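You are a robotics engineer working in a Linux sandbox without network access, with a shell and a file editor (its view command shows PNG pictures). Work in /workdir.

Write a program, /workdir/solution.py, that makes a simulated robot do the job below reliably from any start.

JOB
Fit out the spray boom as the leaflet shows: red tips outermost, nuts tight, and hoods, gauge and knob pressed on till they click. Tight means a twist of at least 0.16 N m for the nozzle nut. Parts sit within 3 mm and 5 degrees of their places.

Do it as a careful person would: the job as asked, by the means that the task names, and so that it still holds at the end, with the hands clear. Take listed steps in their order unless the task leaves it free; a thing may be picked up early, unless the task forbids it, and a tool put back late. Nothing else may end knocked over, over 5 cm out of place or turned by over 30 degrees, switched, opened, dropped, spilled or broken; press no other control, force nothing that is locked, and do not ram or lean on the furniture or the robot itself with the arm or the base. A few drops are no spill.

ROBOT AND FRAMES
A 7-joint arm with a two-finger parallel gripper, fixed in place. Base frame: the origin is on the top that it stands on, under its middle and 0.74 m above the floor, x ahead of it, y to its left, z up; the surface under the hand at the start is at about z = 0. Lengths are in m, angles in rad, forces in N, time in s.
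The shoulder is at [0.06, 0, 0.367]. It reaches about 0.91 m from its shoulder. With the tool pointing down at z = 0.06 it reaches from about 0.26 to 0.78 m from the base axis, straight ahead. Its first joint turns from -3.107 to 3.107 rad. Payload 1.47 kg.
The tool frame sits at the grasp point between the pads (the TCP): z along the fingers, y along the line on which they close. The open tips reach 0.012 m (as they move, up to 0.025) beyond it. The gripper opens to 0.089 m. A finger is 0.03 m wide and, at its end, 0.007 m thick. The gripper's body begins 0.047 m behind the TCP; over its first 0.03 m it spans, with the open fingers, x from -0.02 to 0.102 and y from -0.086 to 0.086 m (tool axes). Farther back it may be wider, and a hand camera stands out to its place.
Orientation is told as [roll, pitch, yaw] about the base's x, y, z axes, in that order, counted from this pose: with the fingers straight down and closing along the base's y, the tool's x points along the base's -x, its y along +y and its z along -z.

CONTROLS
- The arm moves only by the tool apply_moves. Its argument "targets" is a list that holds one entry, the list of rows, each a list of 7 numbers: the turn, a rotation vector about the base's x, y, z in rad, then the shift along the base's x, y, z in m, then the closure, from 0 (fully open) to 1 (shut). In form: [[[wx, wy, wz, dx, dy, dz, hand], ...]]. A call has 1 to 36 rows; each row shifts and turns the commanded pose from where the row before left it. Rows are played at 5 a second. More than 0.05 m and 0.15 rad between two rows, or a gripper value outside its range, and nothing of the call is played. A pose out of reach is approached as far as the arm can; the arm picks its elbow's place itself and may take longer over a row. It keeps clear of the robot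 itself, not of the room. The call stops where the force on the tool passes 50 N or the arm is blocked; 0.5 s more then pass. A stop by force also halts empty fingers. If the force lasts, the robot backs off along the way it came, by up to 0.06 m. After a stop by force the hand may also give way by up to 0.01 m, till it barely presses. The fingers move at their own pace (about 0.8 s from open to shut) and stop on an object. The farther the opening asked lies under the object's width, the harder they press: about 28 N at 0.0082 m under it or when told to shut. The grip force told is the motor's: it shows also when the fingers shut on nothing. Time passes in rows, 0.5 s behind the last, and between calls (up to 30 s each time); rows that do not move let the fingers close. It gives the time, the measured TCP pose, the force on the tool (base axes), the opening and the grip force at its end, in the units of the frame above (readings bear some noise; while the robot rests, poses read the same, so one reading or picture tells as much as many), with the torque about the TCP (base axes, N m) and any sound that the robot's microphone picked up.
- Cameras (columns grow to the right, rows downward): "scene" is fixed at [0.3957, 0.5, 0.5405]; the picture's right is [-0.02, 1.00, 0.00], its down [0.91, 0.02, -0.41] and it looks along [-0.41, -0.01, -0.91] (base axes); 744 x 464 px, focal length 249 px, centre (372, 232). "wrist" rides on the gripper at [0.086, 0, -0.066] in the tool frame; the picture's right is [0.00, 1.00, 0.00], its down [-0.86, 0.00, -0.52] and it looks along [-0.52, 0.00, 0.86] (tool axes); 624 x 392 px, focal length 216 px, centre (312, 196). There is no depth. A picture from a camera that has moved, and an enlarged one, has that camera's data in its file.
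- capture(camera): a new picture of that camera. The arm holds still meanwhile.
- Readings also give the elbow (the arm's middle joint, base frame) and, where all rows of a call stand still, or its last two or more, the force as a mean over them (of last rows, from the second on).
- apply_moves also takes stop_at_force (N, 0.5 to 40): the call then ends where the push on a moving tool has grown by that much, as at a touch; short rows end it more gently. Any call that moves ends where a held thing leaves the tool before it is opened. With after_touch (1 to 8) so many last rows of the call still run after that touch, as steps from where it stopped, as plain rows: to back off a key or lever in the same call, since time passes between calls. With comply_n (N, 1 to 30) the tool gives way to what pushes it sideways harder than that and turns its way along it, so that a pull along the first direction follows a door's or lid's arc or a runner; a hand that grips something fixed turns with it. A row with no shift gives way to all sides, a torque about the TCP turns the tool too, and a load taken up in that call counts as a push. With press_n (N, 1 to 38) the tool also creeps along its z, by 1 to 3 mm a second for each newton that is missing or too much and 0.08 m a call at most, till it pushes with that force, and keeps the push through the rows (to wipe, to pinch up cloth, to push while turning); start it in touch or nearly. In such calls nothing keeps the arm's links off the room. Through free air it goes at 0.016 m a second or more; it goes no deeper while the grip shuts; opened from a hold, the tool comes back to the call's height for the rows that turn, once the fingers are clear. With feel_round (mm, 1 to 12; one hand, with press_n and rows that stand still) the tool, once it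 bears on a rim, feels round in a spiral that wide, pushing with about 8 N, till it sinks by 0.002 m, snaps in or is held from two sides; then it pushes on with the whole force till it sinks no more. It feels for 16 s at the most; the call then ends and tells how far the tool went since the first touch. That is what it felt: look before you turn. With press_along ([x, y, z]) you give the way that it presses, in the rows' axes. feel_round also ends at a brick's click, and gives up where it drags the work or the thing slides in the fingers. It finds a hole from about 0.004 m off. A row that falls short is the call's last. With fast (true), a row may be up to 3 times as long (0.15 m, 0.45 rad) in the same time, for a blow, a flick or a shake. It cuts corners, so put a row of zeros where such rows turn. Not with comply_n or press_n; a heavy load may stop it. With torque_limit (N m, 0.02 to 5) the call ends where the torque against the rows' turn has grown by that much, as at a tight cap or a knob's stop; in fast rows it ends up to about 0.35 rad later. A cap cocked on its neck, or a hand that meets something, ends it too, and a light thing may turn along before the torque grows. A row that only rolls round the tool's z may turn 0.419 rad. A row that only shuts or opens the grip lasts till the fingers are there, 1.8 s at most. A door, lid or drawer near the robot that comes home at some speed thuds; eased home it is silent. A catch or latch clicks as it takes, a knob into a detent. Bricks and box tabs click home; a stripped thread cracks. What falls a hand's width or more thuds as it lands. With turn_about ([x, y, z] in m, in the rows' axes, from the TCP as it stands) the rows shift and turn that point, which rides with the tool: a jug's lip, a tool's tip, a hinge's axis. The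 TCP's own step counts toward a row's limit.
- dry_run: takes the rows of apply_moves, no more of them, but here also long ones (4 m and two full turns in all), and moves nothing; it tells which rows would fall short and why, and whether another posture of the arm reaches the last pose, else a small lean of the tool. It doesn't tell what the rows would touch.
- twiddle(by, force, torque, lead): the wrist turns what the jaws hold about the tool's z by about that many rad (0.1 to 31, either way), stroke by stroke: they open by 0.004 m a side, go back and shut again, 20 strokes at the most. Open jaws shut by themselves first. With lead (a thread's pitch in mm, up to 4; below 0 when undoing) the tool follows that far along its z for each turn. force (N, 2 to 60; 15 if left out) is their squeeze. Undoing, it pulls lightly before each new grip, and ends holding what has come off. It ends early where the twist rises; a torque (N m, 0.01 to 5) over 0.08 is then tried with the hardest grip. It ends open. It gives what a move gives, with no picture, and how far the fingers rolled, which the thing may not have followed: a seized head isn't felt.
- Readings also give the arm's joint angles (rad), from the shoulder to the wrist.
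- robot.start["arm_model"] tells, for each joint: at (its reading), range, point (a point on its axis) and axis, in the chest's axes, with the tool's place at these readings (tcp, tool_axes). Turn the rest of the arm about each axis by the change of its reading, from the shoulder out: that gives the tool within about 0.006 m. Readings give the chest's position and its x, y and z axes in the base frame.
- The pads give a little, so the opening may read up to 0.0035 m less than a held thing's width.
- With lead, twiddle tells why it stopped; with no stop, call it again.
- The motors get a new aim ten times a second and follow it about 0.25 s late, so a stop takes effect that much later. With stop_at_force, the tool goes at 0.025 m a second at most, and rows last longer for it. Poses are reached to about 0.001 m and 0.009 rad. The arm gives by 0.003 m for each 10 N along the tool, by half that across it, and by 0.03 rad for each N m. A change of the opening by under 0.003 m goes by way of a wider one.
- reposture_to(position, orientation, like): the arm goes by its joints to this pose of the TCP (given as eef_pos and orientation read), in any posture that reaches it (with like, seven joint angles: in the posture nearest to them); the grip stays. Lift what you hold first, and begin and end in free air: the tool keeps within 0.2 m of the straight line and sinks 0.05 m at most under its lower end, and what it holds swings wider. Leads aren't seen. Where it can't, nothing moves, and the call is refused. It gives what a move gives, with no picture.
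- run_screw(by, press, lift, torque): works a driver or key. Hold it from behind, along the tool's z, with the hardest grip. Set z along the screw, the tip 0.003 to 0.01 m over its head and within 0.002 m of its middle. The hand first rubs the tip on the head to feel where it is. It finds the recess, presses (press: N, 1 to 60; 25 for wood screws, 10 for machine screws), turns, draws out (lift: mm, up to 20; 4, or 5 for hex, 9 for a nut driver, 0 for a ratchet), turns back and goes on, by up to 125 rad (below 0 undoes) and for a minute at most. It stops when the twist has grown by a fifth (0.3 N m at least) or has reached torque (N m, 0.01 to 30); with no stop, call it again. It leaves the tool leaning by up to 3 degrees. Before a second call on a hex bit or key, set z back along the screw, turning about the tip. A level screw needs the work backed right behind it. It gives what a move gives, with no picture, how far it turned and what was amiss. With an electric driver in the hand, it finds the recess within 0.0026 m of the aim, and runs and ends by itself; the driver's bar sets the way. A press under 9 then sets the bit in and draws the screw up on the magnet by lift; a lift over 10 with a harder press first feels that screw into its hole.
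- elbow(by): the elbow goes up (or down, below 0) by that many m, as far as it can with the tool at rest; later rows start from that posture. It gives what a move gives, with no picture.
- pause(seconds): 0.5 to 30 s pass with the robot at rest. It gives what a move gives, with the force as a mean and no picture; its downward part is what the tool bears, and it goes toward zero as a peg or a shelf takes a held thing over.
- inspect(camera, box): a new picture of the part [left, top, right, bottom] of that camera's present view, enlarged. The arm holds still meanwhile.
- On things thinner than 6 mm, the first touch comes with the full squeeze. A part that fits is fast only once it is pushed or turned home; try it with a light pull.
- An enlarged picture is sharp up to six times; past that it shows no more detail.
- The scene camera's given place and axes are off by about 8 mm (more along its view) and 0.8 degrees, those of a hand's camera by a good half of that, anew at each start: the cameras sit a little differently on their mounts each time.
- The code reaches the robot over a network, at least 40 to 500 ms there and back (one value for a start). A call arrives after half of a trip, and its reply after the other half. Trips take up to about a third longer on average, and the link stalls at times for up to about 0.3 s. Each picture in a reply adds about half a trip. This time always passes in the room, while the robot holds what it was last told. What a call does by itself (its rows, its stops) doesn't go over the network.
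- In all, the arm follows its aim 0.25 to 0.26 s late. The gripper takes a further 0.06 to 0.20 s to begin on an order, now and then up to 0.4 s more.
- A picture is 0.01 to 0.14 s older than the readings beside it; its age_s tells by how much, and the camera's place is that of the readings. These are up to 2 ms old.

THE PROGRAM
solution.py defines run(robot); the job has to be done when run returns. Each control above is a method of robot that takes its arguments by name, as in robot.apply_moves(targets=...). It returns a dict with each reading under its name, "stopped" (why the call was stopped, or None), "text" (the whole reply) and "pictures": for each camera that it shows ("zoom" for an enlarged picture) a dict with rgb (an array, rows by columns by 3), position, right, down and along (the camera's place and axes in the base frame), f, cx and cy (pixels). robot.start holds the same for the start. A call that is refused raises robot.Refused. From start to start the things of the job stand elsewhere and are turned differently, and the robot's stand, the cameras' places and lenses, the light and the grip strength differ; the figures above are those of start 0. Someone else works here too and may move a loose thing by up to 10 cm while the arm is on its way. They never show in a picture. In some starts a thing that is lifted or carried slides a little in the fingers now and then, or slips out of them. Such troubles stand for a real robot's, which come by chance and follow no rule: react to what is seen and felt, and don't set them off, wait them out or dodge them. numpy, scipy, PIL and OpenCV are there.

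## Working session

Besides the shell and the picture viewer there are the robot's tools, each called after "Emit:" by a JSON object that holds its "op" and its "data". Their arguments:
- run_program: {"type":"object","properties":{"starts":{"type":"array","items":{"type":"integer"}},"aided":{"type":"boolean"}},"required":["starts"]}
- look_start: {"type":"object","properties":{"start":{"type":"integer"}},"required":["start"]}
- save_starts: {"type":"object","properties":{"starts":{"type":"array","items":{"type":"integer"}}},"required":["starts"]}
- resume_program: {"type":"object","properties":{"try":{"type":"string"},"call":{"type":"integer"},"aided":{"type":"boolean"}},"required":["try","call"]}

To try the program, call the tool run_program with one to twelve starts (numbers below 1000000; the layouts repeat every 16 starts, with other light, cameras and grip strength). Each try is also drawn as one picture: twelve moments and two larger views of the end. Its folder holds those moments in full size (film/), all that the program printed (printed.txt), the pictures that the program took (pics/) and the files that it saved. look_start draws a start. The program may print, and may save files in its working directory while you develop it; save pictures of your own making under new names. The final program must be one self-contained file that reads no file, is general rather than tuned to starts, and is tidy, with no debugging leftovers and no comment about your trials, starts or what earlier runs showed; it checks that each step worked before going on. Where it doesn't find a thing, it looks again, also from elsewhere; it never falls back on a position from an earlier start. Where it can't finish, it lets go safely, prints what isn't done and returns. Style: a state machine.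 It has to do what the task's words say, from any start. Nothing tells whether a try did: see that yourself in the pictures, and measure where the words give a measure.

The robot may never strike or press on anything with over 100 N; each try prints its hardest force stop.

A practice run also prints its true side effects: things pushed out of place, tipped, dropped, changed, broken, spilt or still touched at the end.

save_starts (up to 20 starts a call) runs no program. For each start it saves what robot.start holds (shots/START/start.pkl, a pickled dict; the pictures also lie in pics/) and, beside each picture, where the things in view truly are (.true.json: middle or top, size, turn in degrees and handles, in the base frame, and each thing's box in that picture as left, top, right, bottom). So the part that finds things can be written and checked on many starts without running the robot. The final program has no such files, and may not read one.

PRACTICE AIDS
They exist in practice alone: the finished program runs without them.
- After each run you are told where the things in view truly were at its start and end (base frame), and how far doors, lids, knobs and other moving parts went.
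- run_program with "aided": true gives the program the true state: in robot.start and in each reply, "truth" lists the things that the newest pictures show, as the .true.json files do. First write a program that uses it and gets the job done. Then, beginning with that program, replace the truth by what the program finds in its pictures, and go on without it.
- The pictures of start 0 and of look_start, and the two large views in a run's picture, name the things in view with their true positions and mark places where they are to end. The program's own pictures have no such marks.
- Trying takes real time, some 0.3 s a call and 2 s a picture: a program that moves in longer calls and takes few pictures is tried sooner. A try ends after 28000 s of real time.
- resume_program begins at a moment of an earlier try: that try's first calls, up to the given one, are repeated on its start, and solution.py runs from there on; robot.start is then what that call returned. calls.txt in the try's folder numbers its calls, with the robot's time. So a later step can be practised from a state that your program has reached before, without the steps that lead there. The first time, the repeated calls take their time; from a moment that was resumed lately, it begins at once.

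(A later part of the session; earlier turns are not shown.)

Emit:
{"op": "run_program", "data": {"starts": [1010,2000,2001,2003,2004,2005,2006,2007,2012,2013,2014,2015]}}

```text
start 1010: the program ran to its end; ended at 1726 s after 881 calls; force stops 0; side effects: none; picture: runs/030_start1010/film.png
truly, at the start (base frame, m): gauze strainer middle [0.509, 0.346, 0.013], turned -9.0 degrees; gauze strainer middle [0.32, 0.289, 0.013], turned -104.0 degrees; blue spray tip middle [0.487, 0.165, 0.01], turned 151.0 degrees; gauze strainer middle [0.716, 0.205, 0.013], turned -119.0 degrees; blue spray tip middle [0.259, 0.164, 0.01], turned 62.0 degrees; gauze strainer middle [0.432, 0.107, 0.013], turned 134.0 degrees; red spray tip middle [0.385, -0.318, 0.01], turned -153.0 degrees; nozzle nut middle [0.659, 0.274, 0.011], turned -86.0 degrees; drift hood middle [0.81, 0.217, 0.025], turned 72.0 degrees; nozzle nut middle [0.461, 0.397, 0.011], turned -103.0 degrees; drift hood middle [0.55, 0.444, 0.025], turned -169.0 degrees; nozzle nut middle [0.147, -0.28, 0.011], turned 25.0 degrees; drift hood middle [0.206, -0.219, 0.025], turned 106.0 degrees; nozzle nut middle [0.179, 0.067, 0.011], turned 170.0 degrees; drift hood middle [0.076, -0.312, 0.025], turned -75.0 degrees; pressure gauge middle [0.371, 0.187, 0.018], turned -166.0 degrees
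truly, at the end (base frame, m): blue spray tip middle [0.481, 0.085, 0.077], turned -149.0 degrees; blue spray tip middle [0.382, -0.014, 0.077], turned 17.0 degrees; nozzle nut middle [0.579, 0.184, 0.069], turned -97.0 degrees; drift hood middle [0.481, 0.085, 0.068], turned 66.0 degrees; nozzle nut middle [0.481, 0.085, 0.069], turned -134.0 degrees; drift hood middle [0.579, 0.184, 0.068], turned 169.0 degrees; nozzle nut middle [0.283, -0.114, 0.069], turned 106.0 degrees; drift hood middle [0.382, -0.015, 0.068], turned 160.0 degrees; nozzle nut middle [0.382, -0.015, 0.068], turned 110.0 degrees; drift hood middle [0.283, -0.114, 0.068], turned -13.0 degrees; pressure gauge middle [0.431, 0.035, 0.064], turned 172.0 degrees; tap knob middle [0.488, -0.021, 0.065], turned 58.0 degrees; boom pipe middle [0.476, -0.009, 0.041], turned -135.0 degrees; leaflet middle [0.656, -0.152, 0.133], turned -133.0 degrees
[284] changed red tip False
[287] forget red tip [ 0.135 -0.194  0.01 ]
[328] relocate red tip 104 0
The boom is fitted out.

start 2000: the program ran to its end; ended at 1695 s after 882 calls; force stops 0; side effects: none; picture: runs/030_start2000/film.png
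truly, at the start (base frame, m): gauze strainer middle [0.435, 0.566, 0.013], turned -162.0 degrees; red spray tip middle [0.09, 0.33, 0.01], turned 85.0 degrees; gauze strainer middle [0.188, 0.745, 0.013], turned 49.0 degrees; blue spray tip middle [0.278, 0.463, 0.01], turned 63.0 degrees; gauze strainer middle [0.277, 0.352, 0.013], turned -41.0 degrees; blue spray tip middle [0.332, 0.006, 0.01], turned 34.0 degrees; gauze strainer middle [0.156, 0.345, 0.013], turned -23.0 degrees; red spray tip middle [0.275, 0.221, 0.01], turned 106.0 degrees; nozzle nut middle [0.407, 0.682, 0.011], turned -34.0 degrees; drift hood middle [0.337, 0.58, 0.025], turned 124.0 degrees; nozzle nut middle [0.154, 0.701, 0.011], turned -168.0 degrees; drift hood middle [0.113, 0.426, 0.025], turned 133.0 degrees; nozzle nut middle [0.266, -0.221, 0.011], turned 39.0 degrees; drift hood middle [0.378, -0.055, 0.025], turned -90.0 degrees; nozzle nut middle [0.224, -0.165, 0.011], turned -176.0 degrees; drift hood middle [0.289, -0.083, 0.025], turned -106.0 degrees
truly, at the end (base frame, m): red spray tip middle [0.331, 0.49, 0.077], turned 65.0 degrees; blue spray tip middle [0.33, 0.35, 0.077], turned -64.0 degrees; blue spray tip middle [0.33, 0.21, 0.077], turned 159.0 degrees; red spray tip middle [0.329, 0.069, 0.077], turned 107.0 degrees; nozzle nut middle [0.33, 0.49, 0.069], turned -34.0 degrees; drift hood middle [0.33, 0.49, 0.068], turned 124.0 degrees; nozzle nut middle [0.33, 0.35, 0.068], turned 117.0 degrees; drift hood middle [0.33, 0.35, 0.068], turned 104.0 degrees; nozzle nut middle [0.33, 0.21, 0.069], turned 71.0 degrees; drift hood middle [0.33, 0.21, 0.068], turned -41.0 degrees; nozzle nut middle [0.33, 0.07, 0.068], turned 145.0 degrees; drift hood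 middle [0.33, 0.07, 0.068], turned -69.0 degrees; pressure gauge middle [0.33, 0.28, 0.064], turned 56.0 degrees; tap knob middle [0.41, 0.279, 0.065], turned 149.0 degrees; boom pipe middle [0.393, 0.28, 0.041], turned -90.0 degrees; leaflet middle [0.615, 0.238, 0.133], turned -85.0 degrees
pick: the part is not between the fingers
[164] forget strainer [0.156 0.344 0.012]
[547] nudges nut 2
pick: the part has slipped out of the fingers
[592] relocate nut 180 90
The boom is fitted out.

start 2001: the program ran to its end; ended at 1411 s after 795 calls; force stops 0; side effects: none; picture: runs/030_start2001/film.png
truly, at the start (base frame, m): gauze strainer middle [0.672, 0.08, 0.013], turned 143.0 degrees; red spray tip middle [0.308, -0.02, 0.01], turned 10.0 degrees; gauze strainer middle [0.622, 0.185, 0.013], turned -83.0 degrees; blue spray tip middle [0.289, 0.183, 0.01], turned -74.0 degrees; gauze strainer middle [0.508, 0.177, 0.013], turned -84.0 degrees; blue spray tip middle [0.336, 0.008, 0.01], turned -106.0 degrees; gauze strainer middle [0.365, 0.065, 0.013], turned 165.0 degrees; red spray tip middle [0.294, 0.023, 0.01], turned -72.0 degrees; nozzle nut middle [0.688, 0.308, 0.011], turned -96.0 degrees; drift hood middle [0.522, 0.299, 0.025], turned 173.0 degrees; nozzle nut middle [0.312, 0.274, 0.011], turned -91.0 degrees; drift hood middle [0.742, 0.137, 0.025], turned 56.0 degrees; nozzle nut middle [0.041, -0.335, 0.011], turned 40.0 degrees; drift hood middle [0.057, -0.233, 0.025], turned -110.0 degrees; nozzle nut middle [0.211, -0.315, 0.011], turned 63.0 degrees; drift hood middle [-0.065, -0.349, 0.025], turned -14.0 degrees
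truly, at the end (base frame, m): blue spray tip middle [0.311, -0.085, 0.077], turned -134.0 degrees; blue spray tip middle [0.41, 0.014, 0.077], turned -61.0 degrees; red spray tip middle [0.212, -0.183, 0.077], turned -78.0 degrees; nozzle nut middle [0.41, 0.014, 0.068], turned -149.0 degrees; drift hood middle [0.509, 0.113, 0.068], turned 153.0 degrees; drift hood middle [0.41, 0.014, 0.068], turned 49.0 degrees; nozzle nut middle [0.212, -0.184, 0.069], turned 88.0 degrees; drift hood middle [0.311, -0.085, 0.068], turned -38.0 degrees; nozzle nut middle [0.311, -0.085, 0.069], turned 109.0 degrees; drift hood middle [0.212, -0.184, 0.068], turned 49.0 degrees; pressure gauge middle [0.36, -0.035, 0.064], turned 29.0 degrees; tap knob middle [0.417, -0.092, 0.065], turned 72.0 degrees; boom pipe middle [0.405, -0.08, 0.041], turned -135.0 degrees; leaflet middle [0.541, -0.289, 0.133], turned -145.0 degrees
[211] changed strainer False
[214] forget strainer [0.672 0.08  0.013]
[723] forget gauge [ 0.131 -0.074  0.018]
The boom is fitted out.

start 2003: the program ran to its end; ended at 1479 s after 793 calls; force stops 0; side effects: none; picture: runs/030_start2003/film.png
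truly, at the start (base frame, m): gauze strainer middle [0.602, 0.247, 0.013], turned 165.0 degrees; red spray tip middle [0.402, 0.071, 0.01], turned -4.0 degrees; gauze strainer middle [0.424, 0.33, 0.013], turned -140.0 degrees; blue spray tip middle [0.345, 0.23, 0.01], turned 35.0 degrees; gauze strainer middle [0.71, 0.204, 0.013], turned -79.0 degrees; blue spray tip middle [0.212, -0.094, 0.01], turned -145.0 degrees; gauze strainer middle [0.393, 0.248, 0.013], turned 20.0 degrees; red spray tip middle [0.152, -0.092, 0.01], turned 116.0 degrees; nozzle nut middle [0.413, 0.383, 0.011], turned -48.0 degrees; drift hood middle [0.695, 0.326, 0.025], turned 44.0 degrees; nozzle nut middle [0.495, 0.175, 0.011], turned 48.0 degrees; drift hood middle [0.776, 0.235, 0.025], turned -122.0 degrees; nozzle nut middle [0.34, -0.341, 0.011], turned -69.0 degrees; drift hood middle [0.187, -0.206, 0.025], turned 128.0 degrees; nozzle nut middle [0.088, -0.15, 0.011], turned -24.0 degrees; drift hood middle [0.167, -0.325, 0.025], turned -61.0 degrees
truly, at the end (base frame, m): blue spray tip middle [0.48, 0.085, 0.077], turned 9.0 degrees; blue spray tip middle [0.381, -0.014, 0.077], turned -105.0 degrees; red spray tip middle [0.282, -0.113, 0.077], turned 75.0 degrees; nozzle nut middle [0.48, 0.085, 0.069], turned -82.0 degrees; drift hood middle [0.48, 0.085, 0.068], turned 30.0 degrees; drift hood middle [0.579, 0.184, 0.068], turned -122.0 degrees; nozzle nut middle [0.282, -0.113, 0.068], turned -72.0 degrees; drift hood middle [0.282, -0.113, 0.068], turned 161.0 degrees; nozzle nut middle [0.381, -0.014, 0.069], turned 34.0 degrees; drift hood middle [0.381, -0.014, 0.068], turned 11.0 degrees; pressure gauge middle [0.431, 0.035, 0.064], turned -50.0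 degrees; tap knob middle [0.487, -0.021, 0.065], turned -23.0 degrees; boom pipe middle [0.475, -0.009, 0.041], turned -135.0 degrees; leaflet middle [0.603, -0.215, 0.133], turned -144.0 degrees
The boom is fitted out.

start 2004: the program ran to its end; ended at 1622 s after 796 calls; force stops 0; side effects: none; picture: runs/030_start2004/film.png
truly, at the start (base frame, m): gauze strainer middle [0.556, -0.284, 0.013], turned -29.0 degrees; red spray tip middle [0.069, -0.491, 0.01], turned -62.0 degrees; gauze strainer middle [0.629, -0.306, 0.013], turned 144.0 degrees; blue spray tip middle [0.181, -0.21, 0.01], turned 29.0 degrees; gauze strainer middle [0.346, -0.231, 0.013], turned 65.0 degrees; blue spray tip middle [-0.226, -0.336, 0.01], turned -129.0 degrees; gauze strainer middle [0.385, -0.162, 0.018], turned -138.0 degrees; red spray tip middle [0.274, -0.119, 0.007], turned -2.0 degrees; nozzle nut middle [0.77, -0.18, 0.011], turned 40.0 degrees; drift hood middle [0.456, 0.022, 0.025], turned -140.0 degrees; nozzle nut middle [0.625, -0.361, 0.011], turned -87.0 degrees; drift hood middle [0.667, -0.163, 0.025], turned -37.0 degrees; nozzle nut middle [0.095, -0.222, 0.011], turned 52.0 degrees; drift hood middle [-0.005, -0.195, 0.025], turned -81.0 degrees; nozzle nut middle [-0.192, -0.409, 0.011], turned 83.0 degrees; drift hood middle [-0.07, -0.308, 0.025], turned -75.0 degrees
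truly, at the end (base frame, m): red spray tip middle [0.49, -0.28, 0.077], turned -5.0 degrees; blue spray tip middle [0.35, -0.281, 0.077], turned 83.0 degrees; blue spray tip middle [0.21, -0.28, 0.077], turned -61.0 degrees; red spray tip middle [0.07, -0.281, 0.077], turned 61.0 degrees; nozzle nut middle [0.49, -0.28, 0.068], turned 67.0 degrees; drift hood middle [0.49, -0.28, 0.068], turned -174.0 degrees; nozzle nut middle [0.35, -0.28, 0.068], turned 170.0 degrees; drift hood middle [0.35, -0.28, 0.068], turned -67.0 degrees; nozzle nut middle [0.07, -0.28, 0.068], turned -43.0 degrees; drift hood middle [0.21, -0.28, 0.068], turned -36.0 degrees; nozzle nut middle [0.21, -0.28, 0.069], turned 140.0 degrees; drift hood middle [0.07, -0.28, 0.068], turned -45.0 degrees; pressure gauge middle [0.28, -0.28, 0.064], turned -140.0 degrees; tap knob middle [0.28, -0.36, 0.065], turned 161.0 degrees; boom pipe middle [0.28, -0.343, 0.041], turned -180.0 degrees; leaflet middle [0.344, -0.566, 0.133], turned -173.0 degrees
[658] changed hood False
[661] forget hood [-0.07  -0.308  0.025]
The boom is fitted out.

start 2005: the program ran to its end; ended at 1467 s after 783 calls; force stops 0; side effects: none; picture: runs/030_start2005/film.png
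truly, at the start (base frame, m): gauze strainer middle [0.557, 0.158, 0.013], turned 88.0 degrees; red spray tip middle [0.335, -0.024, 0.007], turned 69.0 degrees; gauze strainer middle [0.668, 0.292, 0.013], turned 101.0 degrees; blue spray tip middle [0.508, 0.186, 0.01], turned -122.0 degrees; gauze strainer middle [0.322, 0.197, 0.013], turned -176.0 degrees; blue spray tip middle [0.207, -0.166, 0.01], turned -53.0 degrees; gauze strainer middle [0.648, 0.123, 0.013], turned 170.0 degrees; red spray tip middle [0.19, -0.251, 0.01], turned -46.0 degrees; nozzle nut middle [0.797, 0.17, 0.011], turned 162.0 degrees; drift hood middle [0.454, 0.303, 0.025], turned -18.0 degrees; nozzle nut middle [0.547, 0.219, 0.011], turned 131.0 degrees; drift hood middle [0.658, 0.208, 0.025], turned -75.0 degrees; nozzle nut middle [0.126, -0.19, 0.011], turned -179.0 degrees; drift hood middle [0.095, -0.416, 0.025], turned 79.0 degrees; nozzle nut middle [0.352, -0.469, 0.011], turned 167.0 degrees; drift hood middle [0.19, -0.384, 0.025], turned -55.0 degrees
truly, at the end (base frame, m): red spray tip middle [0.247, -0.22, 0.077], turned 133.0 degrees; blue spray tip middle [0.445, -0.022, 0.077], turned -148.0 degrees; blue spray tip middle [0.345, -0.12, 0.077], turned -48.0 degrees; red spray tip middle [0.544, 0.078, 0.077], turned 105.0 degrees; nozzle nut middle [0.445, -0.021, 0.068], turned 52.0 degrees; drift hood middle [0.544, 0.078, 0.068], turned -45.0 degrees; nozzle nut middle [0.544, 0.078, 0.069], turned 106.0 degrees; drift hood middle [0.445, -0.021, 0.068], turned -98.0 degrees; nozzle nut middle [0.346, -0.12, 0.068], turned 140.0 degrees; drift hood middle [0.247, -0.219, 0.068], turned 115.0 degrees; nozzle nut middle [0.247, -0.219, 0.068], turned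 161.0 degrees; drift hood middle [0.346, -0.12, 0.068], turned -7.0 degrees; pressure gauge middle [0.395, -0.071, 0.064], turned -16.0 degrees; tap knob middle [0.452, -0.127, 0.065], turned 103.0 degrees; boom pipe middle [0.44, -0.115, 0.041], turned -135.0 degrees; leaflet middle [0.561, -0.285, 0.133], turned -136.0 degrees
The boom is fitted out.

start 2006: the program ran to its end; ended at 1620 s after 774 calls; force stops 0; side effects: none; picture: runs/030_start2006/film.png
truly, at the start (base frame, m): gauze strainer middle [0.594, 0.248, 0.013], turned -33.0 degrees; red spray tip middle [0.375, -0.024, 0.01], turned -54.0 degrees; gauze strainer middle [0.294, 0.194, 0.013], turned 58.0 degrees; blue spray tip middle [0.405, 0.005, 0.01], turned -168.0 degrees; gauze strainer middle [0.457, 0.073, 0.013], turned 1.0 degrees; blue spray tip middle [0.123, -0.373, 0.01], turned 142.0 degrees; gauze strainer middle [0.481, 0.238, 0.013], turned 97.0 degrees; red spray tip middle [0.205, 0.044, 0.01], turned 107.0 degrees; nozzle nut middle [0.786, 0.015, 0.011], turned 27.0 degrees; drift hood middle [0.514, 0.157, 0.025], turned 90.0 degrees; nozzle nut middle [0.799, 0.137, 0.011], turned 156.0 degrees; drift hood middle [0.638, 0.121, 0.025], turned 158.0 degrees; nozzle nut middle [0.122, -0.29, 0.011], turned 143.0 degrees; drift hood middle [0.199, -0.364, 0.025], turned 139.0 degrees; nozzle nut middle [0.012, -0.344, 0.011], turned -32.0 degrees; drift hood middle [0.365, -0.482, 0.025], turned 18.0 degrees
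truly, at the end (base frame, m): blue spray tip middle [0.409, -0.056, 0.077], turned -131.0 degrees; blue spray tip middle [0.31, -0.155, 0.077], turned -168.0 degrees; red spray tip middle [0.211, -0.255, 0.077], turned 31.0 degrees; nozzle nut middle [0.41, -0.056, 0.069], turned -99.0 degrees; drift hood middle [0.509, 0.043, 0.068], turned 76.0 degrees; drift hood middle [0.41, -0.056, 0.068], turned 135.0 degrees; nozzle nut middle [0.212, -0.254, 0.068], turned 106.0 degrees; drift hood middle [0.212, -0.254, 0.068], turned 166.0 degrees; nozzle nut middle [0.311, -0.155, 0.069], turned 42.0 degrees; drift hood middle [0.311, -0.155, 0.068], turned 121.0 degrees; pressure gauge middle [0.36, -0.106, 0.064], turned 63.0 degrees; tap knob middle [0.417, -0.162, 0.065], turned -14.0 degrees; boom pipe middle [0.404, -0.15, 0.041], turned -135.0 degrees; leaflet middle [0.592, -0.323, 0.133], turned -129.0 degrees
The boom is fitted out.

start 2007: the program ran to its end; ended at 1370 s after 816 calls; force stops 0; side effects: none; picture: runs/030_start2007/film.png
truly, at the start (base frame, m): gauze strainer middle [0.694, -0.317, 0.013], turned -177.0 degrees; red spray tip middle [0.107, -0.365, 0.01], turned 79.0 degrees; gauze strainer middle [0.475, -0.224, 0.013], turned 179.0 degrees; blue spray tip middle [0.525, -0.061, 0.01], turned -149.0 degrees; gauze strainer middle [0.651, -0.246, 0.013], turned 2.0 degrees; blue spray tip middle [0.166, -0.233, 0.01], turned 178.0 degrees; gauze strainer middle [0.589, -0.037, 0.013], turned 121.0 degrees; red spray tip middle [0.273, -0.229, 0.01], turned -60.0 degrees; nozzle nut middle [0.78, -0.129, 0.011], turned 21.0 degrees; drift hood middle [0.653, -0.174, 0.025], turned 148.0 degrees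; nozzle nut middle [0.331, -0.216, 0.011], turned -161.0 degrees; drift hood middle [0.682, -0.396, 0.025], turned -47.0 degrees; nozzle nut middle [0.091, -0.263, 0.011], turned -139.0 degrees; drift hood middle [0.018, -0.412, 0.025], turned -33.0 degrees; nozzle nut middle [-0.058, -0.182, 0.011], turned 12.0 degrees; drift hood middle [0.009, -0.32, 0.025], turned -108.0 degrees
truly, at the end (base frame, m): blue spray tip middle [0.45, -0.28, 0.077], turned -180.0 degrees; blue spray tip middle [0.31, -0.28, 0.077], turned -134.0 degrees; red spray tip middle [0.17, -0.28, 0.077], turned -46.0 degrees; nozzle nut middle [0.59, -0.28, 0.069], turned 138.0 degrees; drift hood middle [0.59, -0.28, 0.068], turned 137.0 degrees; nozzle nut middle [0.45, -0.28, 0.069], turned 87.0 degrees; drift hood middle [0.45, -0.28, 0.068], turned 94.0 degrees; nozzle nut middle [0.31, -0.28, 0.069], turned -11.0 degrees; drift hood middle [0.17, -0.28, 0.068], turned -5.0 degrees; nozzle nut middle [0.17, -0.28, 0.069], turned 43.0 degrees; drift hood middle [0.31, -0.28, 0.068], turned -61.0 degrees; pressure gauge middle [0.38, -0.28, 0.064], turned -47.0 degrees; tap knob middle [0.38, -0.36, 0.065], turned 116.0 degrees; boom pipe middle [0.38, -0.343, 0.041], turned -180.0 degrees; leaflet middle [0.284, -0.592, 0.133], turned -175.0 degrees
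[604] forget hood [ 0.654 -0.166  0.025]
The boom is fitted out.

start 2012: the program ran to its end; ended at 1624 s after 828 calls; force stops 0; side effects: none; picture: runs/030_start2012/film.png
truly, at the start (base frame, m): gauze strainer middle [0.3, -0.082, 0.013], turned 0.0 degrees; red spray tip middle [0.326, 0.092, 0.01], turned -39.0 degrees; gauze strainer middle [0.586, 0.075, 0.013], turned 178.0 degrees; blue spray tip middle [0.451, 0.064, 0.01], turned -10.0 degrees; gauze strainer middle [0.208, -0.149, 0.013], turned 87.0 degrees; blue spray tip middle [0.396, 0.004, 0.01], turned 173.0 degrees; gauze strainer middle [0.53, 0.108, 0.013], turned -142.0 degrees; nozzle nut middle [0.527, 0.168, 0.011], turned 21.0 degrees; drift hood middle [0.294, 0.183, 0.025], turned 5.0 degrees; nozzle nut middle [0.544, 0.338, 0.011], turned 27.0 degrees; drift hood middle [0.656, 0.336, 0.025], turned 102.0 degrees; nozzle nut middle [0.146, -0.32, 0.011], turned 59.0 degrees; drift hood middle [0.347, -0.441, 0.025], turned -131.0 degrees; nozzle nut middle [-0.008, -0.306, 0.011], turned -173.0 degrees; drift hood middle [0.177, -0.524, 0.025], turned -63.0 degrees; pressure gauge middle [0.213, 0.055, 0.018], turned 36.0 degrees
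truly, at the end (base frame, m): blue spray tip middle [0.41, -0.057, 0.077], turned 24.0 degrees; blue spray tip middle [0.311, -0.156, 0.077], turned -173.0 degrees; red spray tip middle [0.211, -0.254, 0.077], turned -114.0 degrees; nozzle nut middle [0.41, -0.057, 0.069], turned -6.0 degrees; drift hood middle [0.509, 0.042, 0.068], turned -27.0 degrees; nozzle nut middle [0.509, 0.042, 0.069], turned -7.0 degrees; drift hood middle [0.41, -0.057, 0.068], turned 66.0 degrees; drift hood middle [0.212, -0.254, 0.068], turned 7.0 degrees; nozzle nut middle [0.311, -0.155, 0.069], turned -112.0 degrees; drift hood middle [0.311, -0.155, 0.068], turned -17.0 degrees; pressure gauge middle [0.36, -0.106, 0.064], turned 40.0 degrees; tap knob middle [0.417, -0.163, 0.065], turned -105.0 degrees; boom pipe middle [0.405, -0.151, 0.041], turned -135.0 degrees; leaflet middle [0.609, -0.274, 0.133], turned -125.0 degrees
carry: the part has slipped out of the fingers
[669] forget hood [ 0.212 -0.255  0.068]
[669] not seated hood
The boom is fitted out.

start 2013: the program ran to its end; ended at 1658 s after 848 calls; force stops 0; side effects: none; picture: runs/030_start2013/film.png
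truly, at the start (base frame, m): gauze strainer middle [0.285, 0.382, 0.013], turned -14.0 degrees; red spray tip middle [0.158, 0.253, 0.01], turned -178.0 degrees; gauze strainer middle [0.419, 0.499, 0.013], turned -94.0 degrees; blue spray tip middle [0.281, 0.285, 0.01], turned -30.0 degrees; gauze strainer middle [0.076, 0.555, 0.013], turned -49.0 degrees; gauze strainer middle [0.28, 0.242, 0.013], turned -109.0 degrees; red spray tip middle [0.247, 0.142, 0.01], turned -123.0 degrees; nozzle nut middle [0.432, 0.637, 0.011], turned 24.0 degrees; drift hood middle [0.149, 0.516, 0.025], turned -176.0 degrees; nozzle nut middle [0.248, 0.458, 0.011], turned -67.0 degrees; drift hood middle [0.212, 0.734, 0.025], turned 35.0 degrees; nozzle nut middle [0.581, -0.125, 0.011], turned 26.0 degrees; drift hood middle [0.446, -0.136, 0.025], turned 11.0 degrees; nozzle nut middle [0.352, -0.089, 0.011], turned -10.0 degrees; drift hood middle [0.221, -0.119, 0.025], turned 103.0 degrees; pressure gauge middle [0.104, 0.378, 0.018], turned 67.0 degrees
truly, at the end (base frame, m): red spray tip middle [0.33, 0.439, 0.077], turned 169.0 degrees; blue spray tip middle [0.33, 0.3, 0.077], turned 16.0 degrees; blue spray tip middle [0.33, 0.159, 0.077], turned 60.0 degrees; red spray tip middle [0.33, 0.02, 0.077], turned -124.0 degrees; nozzle nut middle [0.33, 0.3, 0.069], turned 10.0 degrees; drift hood middle [0.33, 0.3, 0.068], turned 154.0 degrees; nozzle nut middle [0.33, 0.44, 0.068], turned -116.0 degrees; drift hood middle [0.33, 0.44, 0.068], turned 14.0 degrees; nozzle nut middle [0.33, 0.16, 0.068], turned -17.0 degrees; drift hood middle [0.33, 0.16, 0.068], turned 67.0 degrees; drift hood middle [0.33, 0.02, 0.068], turned 140.0 degrees; pressure gauge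 middle [0.33, 0.23, 0.064], turned 36.0 degrees; tap knob middle [0.41, 0.23, 0.065], turned -104.0 degrees; boom pipe middle [0.393, 0.23, 0.041], turned -90.0 degrees; leaflet middle [0.63, 0.329, 0.133], turned -80.0 degrees
pick: the part is not between the fingers
[144] forget strainer [0.419 0.499 0.013]
[558] nudges nut 2
The boom is fitted out.

start 2014: the program ran to its end; ended at 1594 s after 800 calls; force stops 0; side effects: none; picture: runs/030_start2014/film.png
truly, at the start (base frame, m): gauze strainer middle [0.738, 0.21, 0.013], turned 57.0 degrees; red spray tip middle [0.364, 0.162, 0.01], turned 154.0 degrees; gauze strainer middle [0.195, -0.03, 0.013], turned 178.0 degrees; blue spray tip middle [0.229, 0.026, 0.01], turned -33.0 degrees; gauze strainer middle [0.578, 0.071, 0.013], turned -42.0 degrees; blue spray tip middle [0.36, -0.035, 0.01], turned 68.0 degrees; gauze strainer middle [0.348, 0.292, 0.013], turned 127.0 degrees; red spray tip middle [0.014, -0.215, 0.01], turned -118.0 degrees; nozzle nut middle [0.418, 0.188, 0.011], turned -117.0 degrees; drift hood middle [0.656, 0.126, 0.025], turned -3.0 degrees; nozzle nut middle [0.392, 0.248, 0.011], turned -102.0 degrees; drift hood middle [0.616, 0.256, 0.025], turned 31.0 degrees; nozzle nut middle [0.074, -0.277, 0.011], turned 158.0 degrees; drift hood middle [0.163, -0.319, 0.025], turned 124.0 degrees; nozzle nut middle [0.303, -0.457, 0.011], turned 69.0 degrees; drift hood middle [0.066, -0.417, 0.025], turned 45.0 degrees
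truly, at the end (base frame, m): blue spray tip middle [0.409, -0.057, 0.077], turned -52.0 degrees; blue spray tip middle [0.31, -0.155, 0.077], turned -99.0 degrees; red spray tip middle [0.212, -0.255, 0.077], turned -74.0 degrees; nozzle nut middle [0.41, -0.057, 0.068], turned 155.0 degrees; drift hood middle [0.41, -0.057, 0.068], turned -24.0 degrees; nozzle nut middle [0.509, 0.042, 0.069], turned -141.0 degrees; drift hood middle [0.509, 0.042, 0.068], turned 11.0 degrees; nozzle nut middle [0.31, -0.155, 0.069], turned -140.0 degrees; drift hood middle [0.31, -0.155, 0.068], turned -146.0 degrees; nozzle nut middle [0.211, -0.254, 0.068], turned -24.0 degrees; drift hood middle [0.211, -0.254, 0.068], turned 76.0 degrees; pressure gauge middle [0.36, -0.106, 0.064], turned 85.0 degrees; tap knob middle [0.417, -0.163, 0.065], turned -81.0 degrees; boom pipe middle [0.404, -0.15, 0.041], turned -135.0 degrees; leaflet middle [0.552, -0.354, 0.133], turned -133.0 degrees
[778] nudges knob 4
The boom is fitted out.

start 2015: the program ran to its end; ended at 1721 s after 823 calls; force stops 0; side effects: none; picture: runs/030_start2015/film.png
truly, at the start (base frame, m): gauze strainer middle [0.454, 0.218, 0.013], turned -25.0 degrees; red spray tip middle [0.17, -0.044, 0.01], turned -49.0 degrees; gauze strainer middle [0.76, 0.065, 0.013], turned -130.0 degrees; blue spray tip middle [0.156, -0.181, 0.01], turned 43.0 degrees; gauze strainer middle [0.789, 0.121, 0.013], turned -138.0 degrees; blue spray tip middle [0.128, -0.285, 0.01], turned 54.0 degrees; gauze strainer middle [0.433, 0.035, 0.013], turned -118.0 degrees; red spray tip middle [0.269, -0.087, 0.01], turned 165.0 degrees; nozzle nut middle [0.767, 0.331, 0.011], turned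 121.0 degrees; drift hood middle [0.499, 0.281, 0.025], turned 82.0 degrees; nozzle nut middle [0.486, 0.095, 0.011], turned 85.0 degrees; drift hood middle [0.626, 0.242, 0.025], turned -69.0 degrees; nozzle nut middle [0.322, -0.342, 0.011], turned -44.0 degrees; drift hood middle [0.395, -0.391, 0.025], turned 71.0 degrees; nozzle nut middle [0.222, -0.26, 0.011], turned 16.0 degrees; drift hood middle [0.161, -0.435, 0.025], turned -123.0 degrees
truly, at the end (base frame, m): blue spray tip middle [0.48, 0.014, 0.077], turned 108.0 degrees; blue spray tip middle [0.381, -0.085, 0.077], turned 89.0 degrees; red spray tip middle [0.282, -0.184, 0.077], turned 159.0 degrees; nozzle nut middle [0.579, 0.113, 0.069], turned 108.0 degrees; drift hood middle [0.48, 0.014, 0.068], turned 49.0 degrees; nozzle nut middle [0.48, 0.014, 0.069], turned 132.0 degrees; drift hood middle [0.579, 0.113, 0.068], turned -78.0 degrees; nozzle nut middle [0.381, -0.085, 0.068], turned -118.0 degrees; drift hood middle [0.381, -0.085, 0.068], turned 80.0 degrees; drift hood middle [0.282, -0.184, 0.068], turned -86.0 degrees; pressure gauge middle [0.431, -0.035, 0.064], turned 93.0 degrees; tap knob middle [0.487, -0.092, 0.065], turned 164.0 degrees; boom pipe middle [0.475, -0.08, 0.041], turned -135.0 degrees; leaflet middle [0.651, -0.212, 0.133], turned -130.0 degrees
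carry: the part has slipped out of the fingers
[195] forget strainer [ 0.382 -0.085  0.068]
[195] not seated strainer
[213] changed strainer False
The boom is fitted out.
```

```bash
cd /workdir; ls runs/030_start2000/film; cat dev/stats.py; cat dev/lg.sh; cat dev/dbg.py
```

```text
00_0s.png
01_55s.png
02_93s.png
03_154s.png
04_218s.png
05_339s.png
06_471s.png
07_682s.png
08_880s.png
09_1150s.png
10_1422s.png
11_1695s.png
import re,glob,sys,numpy as np,collections
np.set_printoptions(suppress=True,precision=2,linewidth=200)
num=lambda s:np.array(list(map(float,re.findall(r'-?\d+\.?\d*(?:e-?\d+)?',s))))
G=collections.defaultdict(list)
for f in sorted(sum((glob.glob(f'runs/{a}*/log.txt') for a in sys.argv[1:]),[])):
    st=kind=''
    for l in open(f):
        m=re.match(r'\[(\d+) \d+\] (.*)',l)
        if not m: continue
        c,t=m.groups()
        if t.startswith('=='): st=t[3:]
        if t.startswith('STEP'): kind=t.split('[')[0][5:].split()[-1]
        if t.startswith('gap'):
            d=np.linalg.norm(num(t)[2:5]); G['gripshift'].append(d)
            if d>2: print(f[5:18],c,t)
        if t.startswith('fit'):
            s=num(t.split(']')[1])[0]; k=t.split('[')[0].split()[-2]; G[f'score {st} {k}'].append(s)
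            if 'err' in t and s>.48: G[f'err {st} {k}'].append(np.linalg.norm(num(t.split('err')[1])[:2]))
        if t.startswith('in hand'):
            G[f'score held {kind}'].append(num(t.split(']')[1])[0])
            if 'err' in t: G[f'err held {kind}'].append(np.linalg.norm(num(t.split('err')[1])[:2]))
        if t.startswith('proud'): G[f'proud {kind}'].append(num(t)[0])
for k in sorted(G):
    if k.startswith('err'): continue
    e=G.get('err'+k[5:]); print(k,len(G[k]),np.percentile(G[k],[0,10,50,90,100]),*(('err',np.percentile(e,[50,90,100])) if e else ()))
#!/bin/bash
# lg.sh run from to [exclude-regex]
awk -v a=$2 -v b=$3 '{n=substr($1,2)+0} n>=a&&n<=b' /workdir/runs/$1/log.txt | grep -Ev "${4:-^$}" | sed -E 's/^\[([0-9]+) [0-9]+\]/\1/; s/ +/ /g' | cut -c1-${W:-170}
import time as _time, pickle as _pickle, os as _os
np.set_printoptions(suppress=True, linewidth=200, precision=4)
_OFFLINE=_os.path.exists('/workdir/dev') and _os.getcwd()=='/workdir'
_STATE={'t':0,'calls':0}
def DEBUG(*a):
    a=[round(float(x),4) if isinstance(x,(float,np.floating)) else x for x in a]
    if _OFFLINE: print('  #',*a)
    else:
        with open('log.txt','a') as f: print(f"[{_STATE['calls']} {_STATE['t']:.0f}]",*a,file=f)
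def DEBUG_KEEP(*a):
    if not _OFFLINE:
        with open('keep.pkl','ab') as f: _pickle.dump((_STATE['calls'],*[_plain(x) for x in a]),f)
def _plain(x):
    if isinstance(x,Part): return dict(kind=[n for n,v in globals().items() if v is x.kind][0],middle=x.middle,axis=x.axis,seat=x.seat)
    if isinstance(x,Pose): return dict(p=x.p,R=x.R)
    if isinstance(x,Bench): return dict(boom=_plain(x.boom),leaflet=_plain(x.leaflet),parts=_plain(x.parts))
    if isinstance(x,Edges): return x.view.n
    if isinstance(x,(list,tuple)): return [_plain(y) for y in x]
    return x
class DEBUG_ROBOT:
    def __init__(s,r): s.r=r; s.start=r.start; s.Refused=r.Refused
    def __getattr__(s,n):
        def f(**k):
            _STATE['calls']+=1
            r=getattr(s.r,n)(**k); _STATE['t']=r.get('t',_STATE['t'])
            for p in (r.get('pictures') or {}).values(): p['call']=_STATE['pics']=_STATE.get('pics',0)+1
            if r.get('pictures'): _STATE['truth']=r.get('truth')
            if r.get('heard') or (r.get('stopped') and 'as much as was asked' not in r['stopped']): DEBUG('  >',n,r.get('stopped'),r.get('heard'))
            return r
        return f
def DEBUG_TRUTH(part):
    t=_STATE.get('truth') or []
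    if isinstance(t,dict): t=t.get('things',[])
    t=[x for x in t if 'centre' in x and getattr(part.kind,'name','?').split()[-1] in x['name']]
    if not t: return ''
    x=min(t,key=lambda x:np.linalg.norm(part.middle-x['centre']))
    return f"err {((part.middle-x['centre'])*1000).round(1)} tilt {np.degrees(part.tilt):.0f}/{x['tilt']}"
def DEBUG_VIEW(v,p):
    v.n=p.get('call')
    if v.n: DEBUG_KEEP('pic',v.n,v.told,v.tool,v.gap,_STATE.get('truth'))
def DEBUG_PRINT(*a):
    DEBUG('!!',*a); print(f"[{_STATE['calls']}]",*a)
def DEBUG_STATE(j):
    DEBUG_KEEP('state',j.bench,j.eye.mount_error,j.scout.table,[STEPS.index(s) for s in j.done])
def DEBUG_PLAN(j):
    h,s=j.hold,j.stance; a=h.part.axis
    DEBUG(f"PLAN {j.part.kind.name} -> {j.goal.seat or j.goal.middle} tilt {np.degrees(j.part.tilt):.0f}->{np.degrees(j.goal.tilt):.0f} slant {np.degrees(np.arctan2(a[0],-a[2])):.0f} foot {(h.part.at(0)-[0,0,finger_reach(h.width)]).round(4)*1e3} hc {h.cost:.2f} lean {np.degrees(np.arccos(-s.pose.R[2,2])):.0f} play {(s.opening-h.width)*1e3:.0f} cost {s.cost:.2f}")
    if not j.goal.seat: DEBUG_PRINT('relocate',j.part.kind.name,round(np.degrees(j.part.tilt)),round(np.degrees(j.goal.tilt)))
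def DEBUG_HELD(j,g):
    t=_STATE.get('truth') or []
    if isinstance(t,dict): t=t.get('things',[])
    t=[x for x in t if 'centre' in x and g.kind.name.split()[-1] in x['name']]
    if t:
        x=min(t,key=lambda x:np.linalg.norm(g.middle-x['centre'])); d=(x['centre']-g.middle)@j.arm.pose.R*1000
        DEBUG('HELD true-guess (tool)',d.round(1),'tilt',x['tilt'])
        if np.linalg.norm(d)>1.8 or abs(x['tilt']-np.degrees(g.tilt))>3: DEBUG_PRINT('held off',g.kind.name,d.round(1),x['tilt'])
def DEBUG_NUDGE(k,n):
    i=round((np.linalg.norm(n)/.00055)**2)
    if i>1: DEBUG_PRINT('nudges',k.name,i)
def DEBUG_SWING(a,b):
    DEBUG_KEEP('swing',a,b)
    if abs(a-b).max()>.5: DEBUG('OTHER POSTURE',a.round(2),b.round(2))
```

View /workdir/runs/030_start2012/film.png

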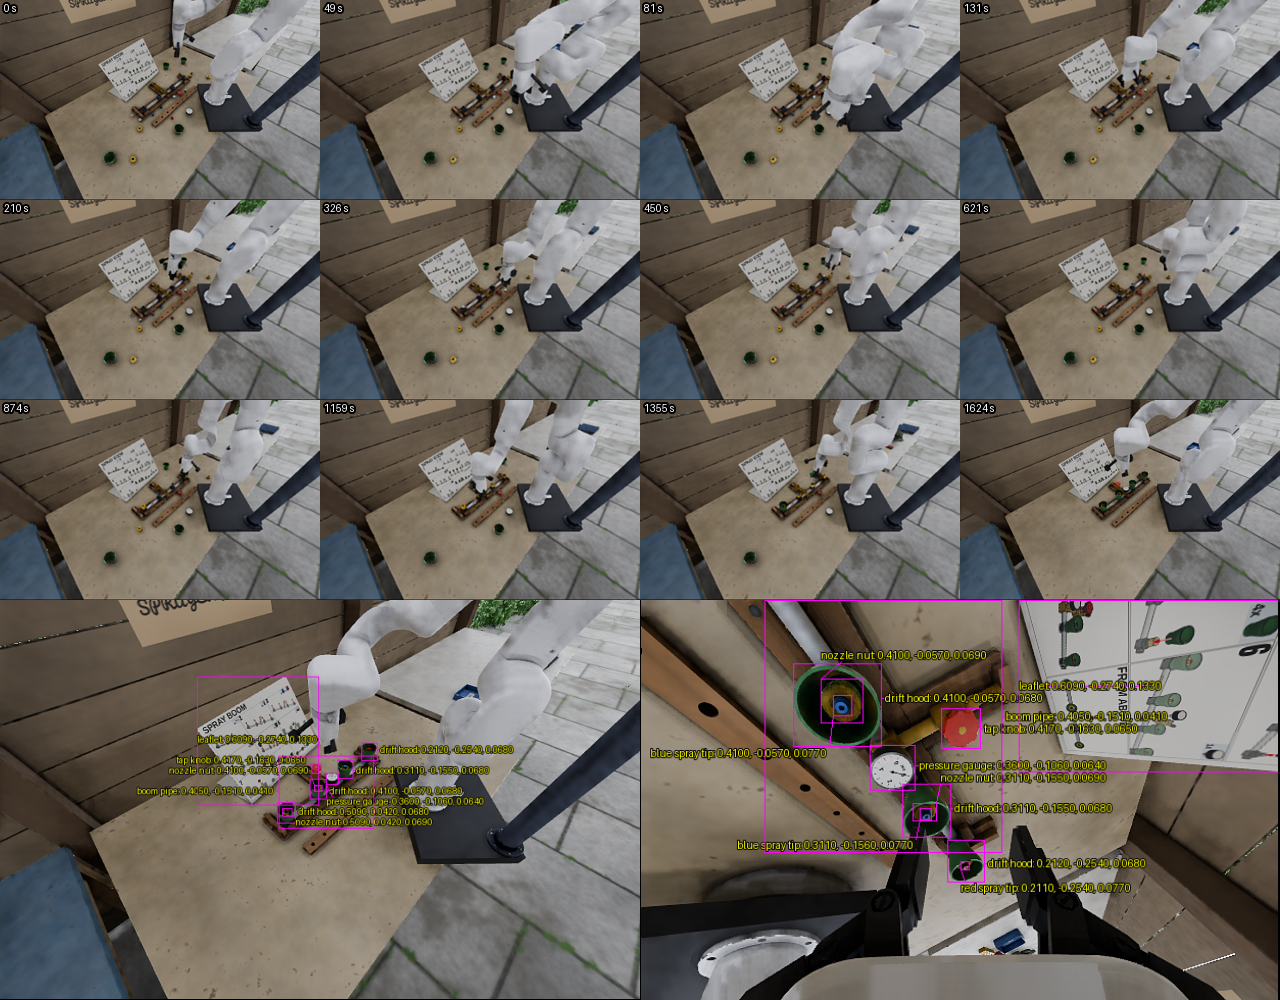

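```bash
cd /workdir && python dev/stats.py 030; grep -h -E "  >|refused|OTHER" runs/030_*/log.txt | sed -E 's/^\[[0-9 ]+\] +//; s/-?[0-9]+\.?[0-9]*/N/g; s/\[[^]]*\]//g' | cut -c1-170 | sort | uniq -c | sort -rn | head -30
```

```text
gripshift 223 [0.11 0.28 0.52 0.82 1.49]
proud nut 48 [0.2 0.3 0.7 0.9 1.1]
proud strainer 48 [-0.12  0.08  0.28  0.38  0.38]
proud tip 48 [-0.02  0.08  0.38  0.58  0.68]
score approach gauge 12 [0.85 0.85 0.89 0.92 0.92]
score approach hood 50 [0.   0.84 0.87 0.9  0.95]
score approach knob 12 [0.67 0.67 0.7  0.72 0.74]
score approach nut 50 [0.71 0.79 0.84 0.87 0.89]
score approach strainer 53 [0.   0.75 0.82 0.87 0.9 ]
score approach tip 50 [0.   0.79 0.85 0.89 0.91]
score check gauge 12 [0.67 0.72 0.85 0.87 0.89]
score check hood 48 [0.54 0.6  0.86 0.94 0.95]
score check knob 12 [0.64 0.66 0.67 0.7  0.7 ]
score check nut 48 [0.73 0.8  0.84 0.88 0.93]
score check strainer 48 [0.82 0.88 0.92 0.93 0.95]
score check tip 48 [0.74 0.8  0.86 0.88 0.9 ]
score examine gauge 15 [0.15 0.18 0.86 0.91 0.92]
score examine hood 54 [0.   0.79 0.86 0.91 0.92]
score examine knob 18 [0.17 0.18 0.71 0.73 0.74]
score examine nut 51 [0.37 0.78 0.85 0.87 0.9 ]
score examine strainer 62 [0.   0.37 0.8  0.84 0.86]
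score examine tip 56 [0.28 0.61 0.81 0.87 0.9 ]
score examine_seat hood 8 [0.   0.   0.88 0.92 0.93]
score examine_seat knob 5 [0.66 0.66 0.67 0.71 0.72]
score examine_seat strainer 2 [0.33 0.34 0.36 0.38 0.39]
score held gauge 12 [0.58 0.72 0.74 0.81 0.81]
score held hood 48 [0.78 0.8  0.84 0.87 0.89]
score held knob 12 [0.56 0.59 0.61 0.68 0.7 ]
score held nut 48 [0.51 0.52 0.58 0.63 0.73]
score held strainer 48 [0.5  0.56 0.65 0.71 0.75]
score held tip 48 [0.62 0.72 0.78 0.83 0.85]
score inspect gauge 12 [0.83 0.85 0.87 0.89 0.89]
score inspect hood 48 [0.82 0.85 0.87 0.89 0.91]
score inspect knob 12 [0.63 0.63 0.65 0.68 0.7 ]
score survey post 72 [0.54 0.63 0.8  0.85 0.88]
     71 > apply_moves None snap
     48 > twiddle the twist at the wrist rose to the torque asked for None
     14 refused   it found no way there; nothing moved
      7 > apply_moves stopped in row N: the held thing left the tool; the commanded pose is now the measured one None
      2 OTHER POSTURE  
      2 > reposture_to the held thing left the tool; the commanded pose is now the measured one None
      1 > apply_moves stopped in row N: the force on the tool changed by as much as was asked; the commanded pose now lies on the row's line, as far along as the tool got snap
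```

```bash
cd /workdir && grep -E "left the tool|refused|OTHER" runs/030_*/log.txt | sed -E 's/runs.030_start//; s/log.txt//; s/ +/ /g; s/the commanded.*//; s/it found no way.*//' | cut -c1-170; dev/lg.sh 030_start2000 148 166; dev/lg.sh 030_start2013 128 146
```

```text
1010/:[441 693] > apply_moves stopped in row 2: the held thing left the tool; 
2000/:[395 562] > apply_moves stopped in row 2: the held thing left the tool; 
2000/:[423 607] > apply_moves stopped in row 2: the held thing left the tool; 
2000/:[605 1164] refused [-0.609 0.478 -0.024 2.215 0.009 0.976 -0.014] [-0.0825 0.804 -0.1854 1.949 -0.4853 1.3144 2.7911] 
2001/:[16 24] OTHER POSTURE [-1.49 0.01 2.53 2.69 2.33 -0.42 -0.34] [-0.82 0.02 1.88 2.69 2.29 -0.43 -0.3 ]
2003/:[343 475] > apply_moves stopped in row 2: the held thing left the tool; 
2003/:[571 1070] OTHER POSTURE [-0.05 0.02 0. 2.45 0.01 0.98 0.02] [-0.55 0.03 0.5 2.45 -0. 0.99 0.03]
2004/:[308 486] > apply_moves stopped in row 3: the held thing left the tool; 
2007/:[143 164] > apply_moves stopped in row 2: the held thing left the tool; 
2007/:[251 300] refused [-1.161 -0.099 -0.028 2.786 0.67 0.707 -0.316] [-1.2726 -0.2226 0.1998 3.0982 0.7667 -0.3045 -0.2895] 
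2007/:[253 302] refused [-1.143 -0.161 0.003 2.944 0.696 0.195 -0.295] [-1.2726 -0.2226 0.1998 3.0982 0.7667 -0.3045 -0.2895] 
2007/:[255 303] refused [-1.229 -0.199 0.096 3.033 0.627 -0.056 -0.211] [-1.2726 -0.2226 0.1998 3.0982 0.7667 -0.3045 -0.2895] 
2007/:[322 394] > apply_moves stopped in row 3: the held thing left the tool; 
2007/:[406 503] refused [-1.721 -0.264 -0.117 2.976 0.459 0.494 -2.07 ] [-2.1333 -0.2549 -0.0491 3.0805 0.998 0.7074 -1.2614] 
2007/:[408 505] refused [-1.862 -0.262 -0.166 3.032 0.703 0.588 -1.651] [-2.1333 -0.2549 -0.0491 3.0805 0.998 0.7074 -1.2614] 
2007/:[410 506] refused [-1.967 -0.257 -0.14 3.054 0.841 0.644 -1.454] [-2.1333 -0.2549 -0.0491 3.0805 0.998 0.7074 -1.2614] 
2012/:[262 378] refused [ 0.103 -0.365 -0.068 3.089 0.564 0.379 -1.702] [-0.4475 -0.143 -0.0239 3.0788 1.2451 0.719 -1.7422] 
2012/:[263 378] refused [ 0.103 -0.365 -0.068 3.089 0.564 0.379 -1.702] [-0.1723 -0.254 -0.0459 3.0839 0.9046 0.549 -1.7221] 
2012/:[264 378] refused [ 0.103 -0.365 -0.068 3.089 0.564 0.379 -1.702] [-0.0346 -0.3095 -0.057 3.0865 0.7343 0.464 -1.7121] 
2012/:[266 382] refused [ 0.056 -0.328 -0.175 3.098 0.654 0.445 -1.66 ] [-0.1723 -0.254 -0.0459 3.0839 0.9046 0.549 -1.7221] 
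2012/:[268 384] refused [ 0.328 -0.328 -0.656 3.121 0.581 0.431 -1.511] [-0.4475 -0.143 -0.0239 3.0788 1.2451 0.719 -1.7422] 
2012/:[269 384] refused [ 0.328 -0.328 -0.656 3.121 0.581 0.431 -1.511] [-0.3099 -0.1985 -0.0349 3.0814 1.0748 0.634 -1.7322] 
2012/:[271 387] refused [ 0.518 -0.393 -1.061 3.143 0.527 0.4 -1.377] [-0.4475 -0.143 -0.0239 3.0788 1.2451 0.719 -1.7422] 
2012/:[662 1278] > reposture_to the held thing left the tool; 
2015/:[187 281] > reposture_to the held thing left the tool; 
150 proud -0.0151 [0.4, 1.0, 0.4]
151 == accept
151 == choose
151 STEP strainer ['nozzle 1', 'nozzle 2', 'nozzle 4'] 1
151 == examine
151 == plan
151 plan strainer 0.047
151 PLAN strainer -> nozzle 2 tilt 0->0 slant 0 foot [ 0. 0. 18.6] hc 0.04 lean 0 play 12 cost 0.00
151 == approach
156 fit strainer 1 [0.1563 0.3443 0.0125] 0.8309 
157 == pick
158 pick miss [-0.5411 0.1742 -0.1908]
159 gap 0.0082 0.016 [-0.4411 0.0742 -0.2908]
159 TROUBLE Unable('the part is not between the fingers') [0.1559 0.3444 0.0433] 0.0082
159 == recover
161 == choose
161 STEP strainer ['nozzle 1', 'nozzle 2', 'nozzle 4'] 3
161 == examine
164 !! forget strainer [0.156 0.344 0.012]
130 fit strainer 1 [0.4186 0.4988 0.0125] 0.7724 
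131 == pick
138 pick miss [0.7158 0.175 0.5085]
139 gap 0.0074 0.016 [0.6158 0.075 0.3085]
139 TROUBLE Unable('the part is not between the fingers') [0.4192 0.4989 0.0439] 0.0074
139 == recover
141 == choose
141 STEP strainer ['nozzle 1', 'nozzle 2', 'nozzle 3', 'nozzle 4'] 3
141 == examine
144 !! forget strainer [0.419 0.499 0.013]
144 == plan
144 plan strainer 0.0432
144 PLAN strainer -> nozzle 4 tilt 0->0 slant 0 foot [ 0. 0. 18.6] hc 0.04 lean 0 play 12 cost 0.00
144 == approach
```

```bash
cd /workdir && dev/lg.sh 030_start2012 250 300 refused; dev/lg.sh 030_start2000 390 398; sed -n '255,285p' runs/030_start2012/calls.txt | tr '\n' ';'
```

```text
256 fit red tip 2 [ 0.1237 -0.3588 0.01 ] 0.7776 
274 fit red tip 2 [0.3255 0.0921 0.01 ] 0.8558 
274 == plan
274 plan red tip 0.5279
274 PLAN red tip -> nozzle 4 tilt 0->0 slant 0 foot [0. 0. 8.8] hc 0.44 lean 0 play 12 cost 0.00
274 == approach
280 fit red tip 1 [0.3257 0.0923 0.01 ] 0.8792 
281 == pick
283 pick miss [ 0.1542 0.0125 -0.5683]
284 gap 0.0116 0.012 [ 0.1542 0.0125 -0.5683]
285 == carry
288 == align
289 in hand [-0.0315 0.0832 0.0118] 0.8238 
289 == insert
290 foot 0.079 0.0794 [0.1528 0.1389] [0.5, 0.2, 1.1]
291 foot 0.075 0.0751 [-0.2472 -0.0611] [0.8, -0.6, 0.0]
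292 foot 0.0685 0.069 [0.5528 0.0389] [0.1, 0.6, -0.3]
293 foot 0.0647 0.0669 [ 0.2528 -0.9611] [0.1, -0.3, 1.1]
293 == release
295 == check
296 fit red tip 1 [0.5092 0.0418 0.077 ] 0.8933 
296 judge [ 0.0645 -0.676 -4.999 ] 0.0831
296 == fasten
296 == press
394 proud 0.2849 [-0.8, 0.2, 0.3]
395 > apply_moves stopped in row 2: the held thing left the tool; the commanded pose is now the measured one None
396 == accept
396 == choose
396 STEP blue tip ['nozzle 3'] 1
396 == examine
396 == plan
396 plan blue tip 0.9497
396 PLAN blue tip -> nozzle 3 tilt 0->0 slant 0 foot [-6. 0. 8.8] hc 0.68 lean 0 play 12 cost 0.20
396 == approach
255 372.1 s apply_moves;256 372.4 s inspect;257 375.0 s reposture_to;258 377.0 s reposture_to;259 378.0 s apply_moves;260 378.3 s capture;261 379.1 s inspect;262 382.1 s apply_moves;263 384.3 s apply_moves;264 386.8 s apply_moves;265 390.6 s apply_moves;266 391.6 s apply_moves;267 391.8 s inspect;268 394.2 s apply_moves;269 396.4 s reposture_to;270 398.4 s reposture_to;271 399.4 s apply_moves;272 399.7 s dry_run;273 400.0 s inspect;274 400.5 s capture;275 404.4 s apply_moves;276 405.3 s apply_moves;277 406.9 s apply_moves;278 408.9 s apply_moves;279 411.0 s reposture_to;280 411.9 s apply_moves;281 412.2 s dry_run;282 412.5 s inspect;283 414.9 s apply_moves;284 416.1 s apply_moves;285 419.1 s apply_moves;
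```

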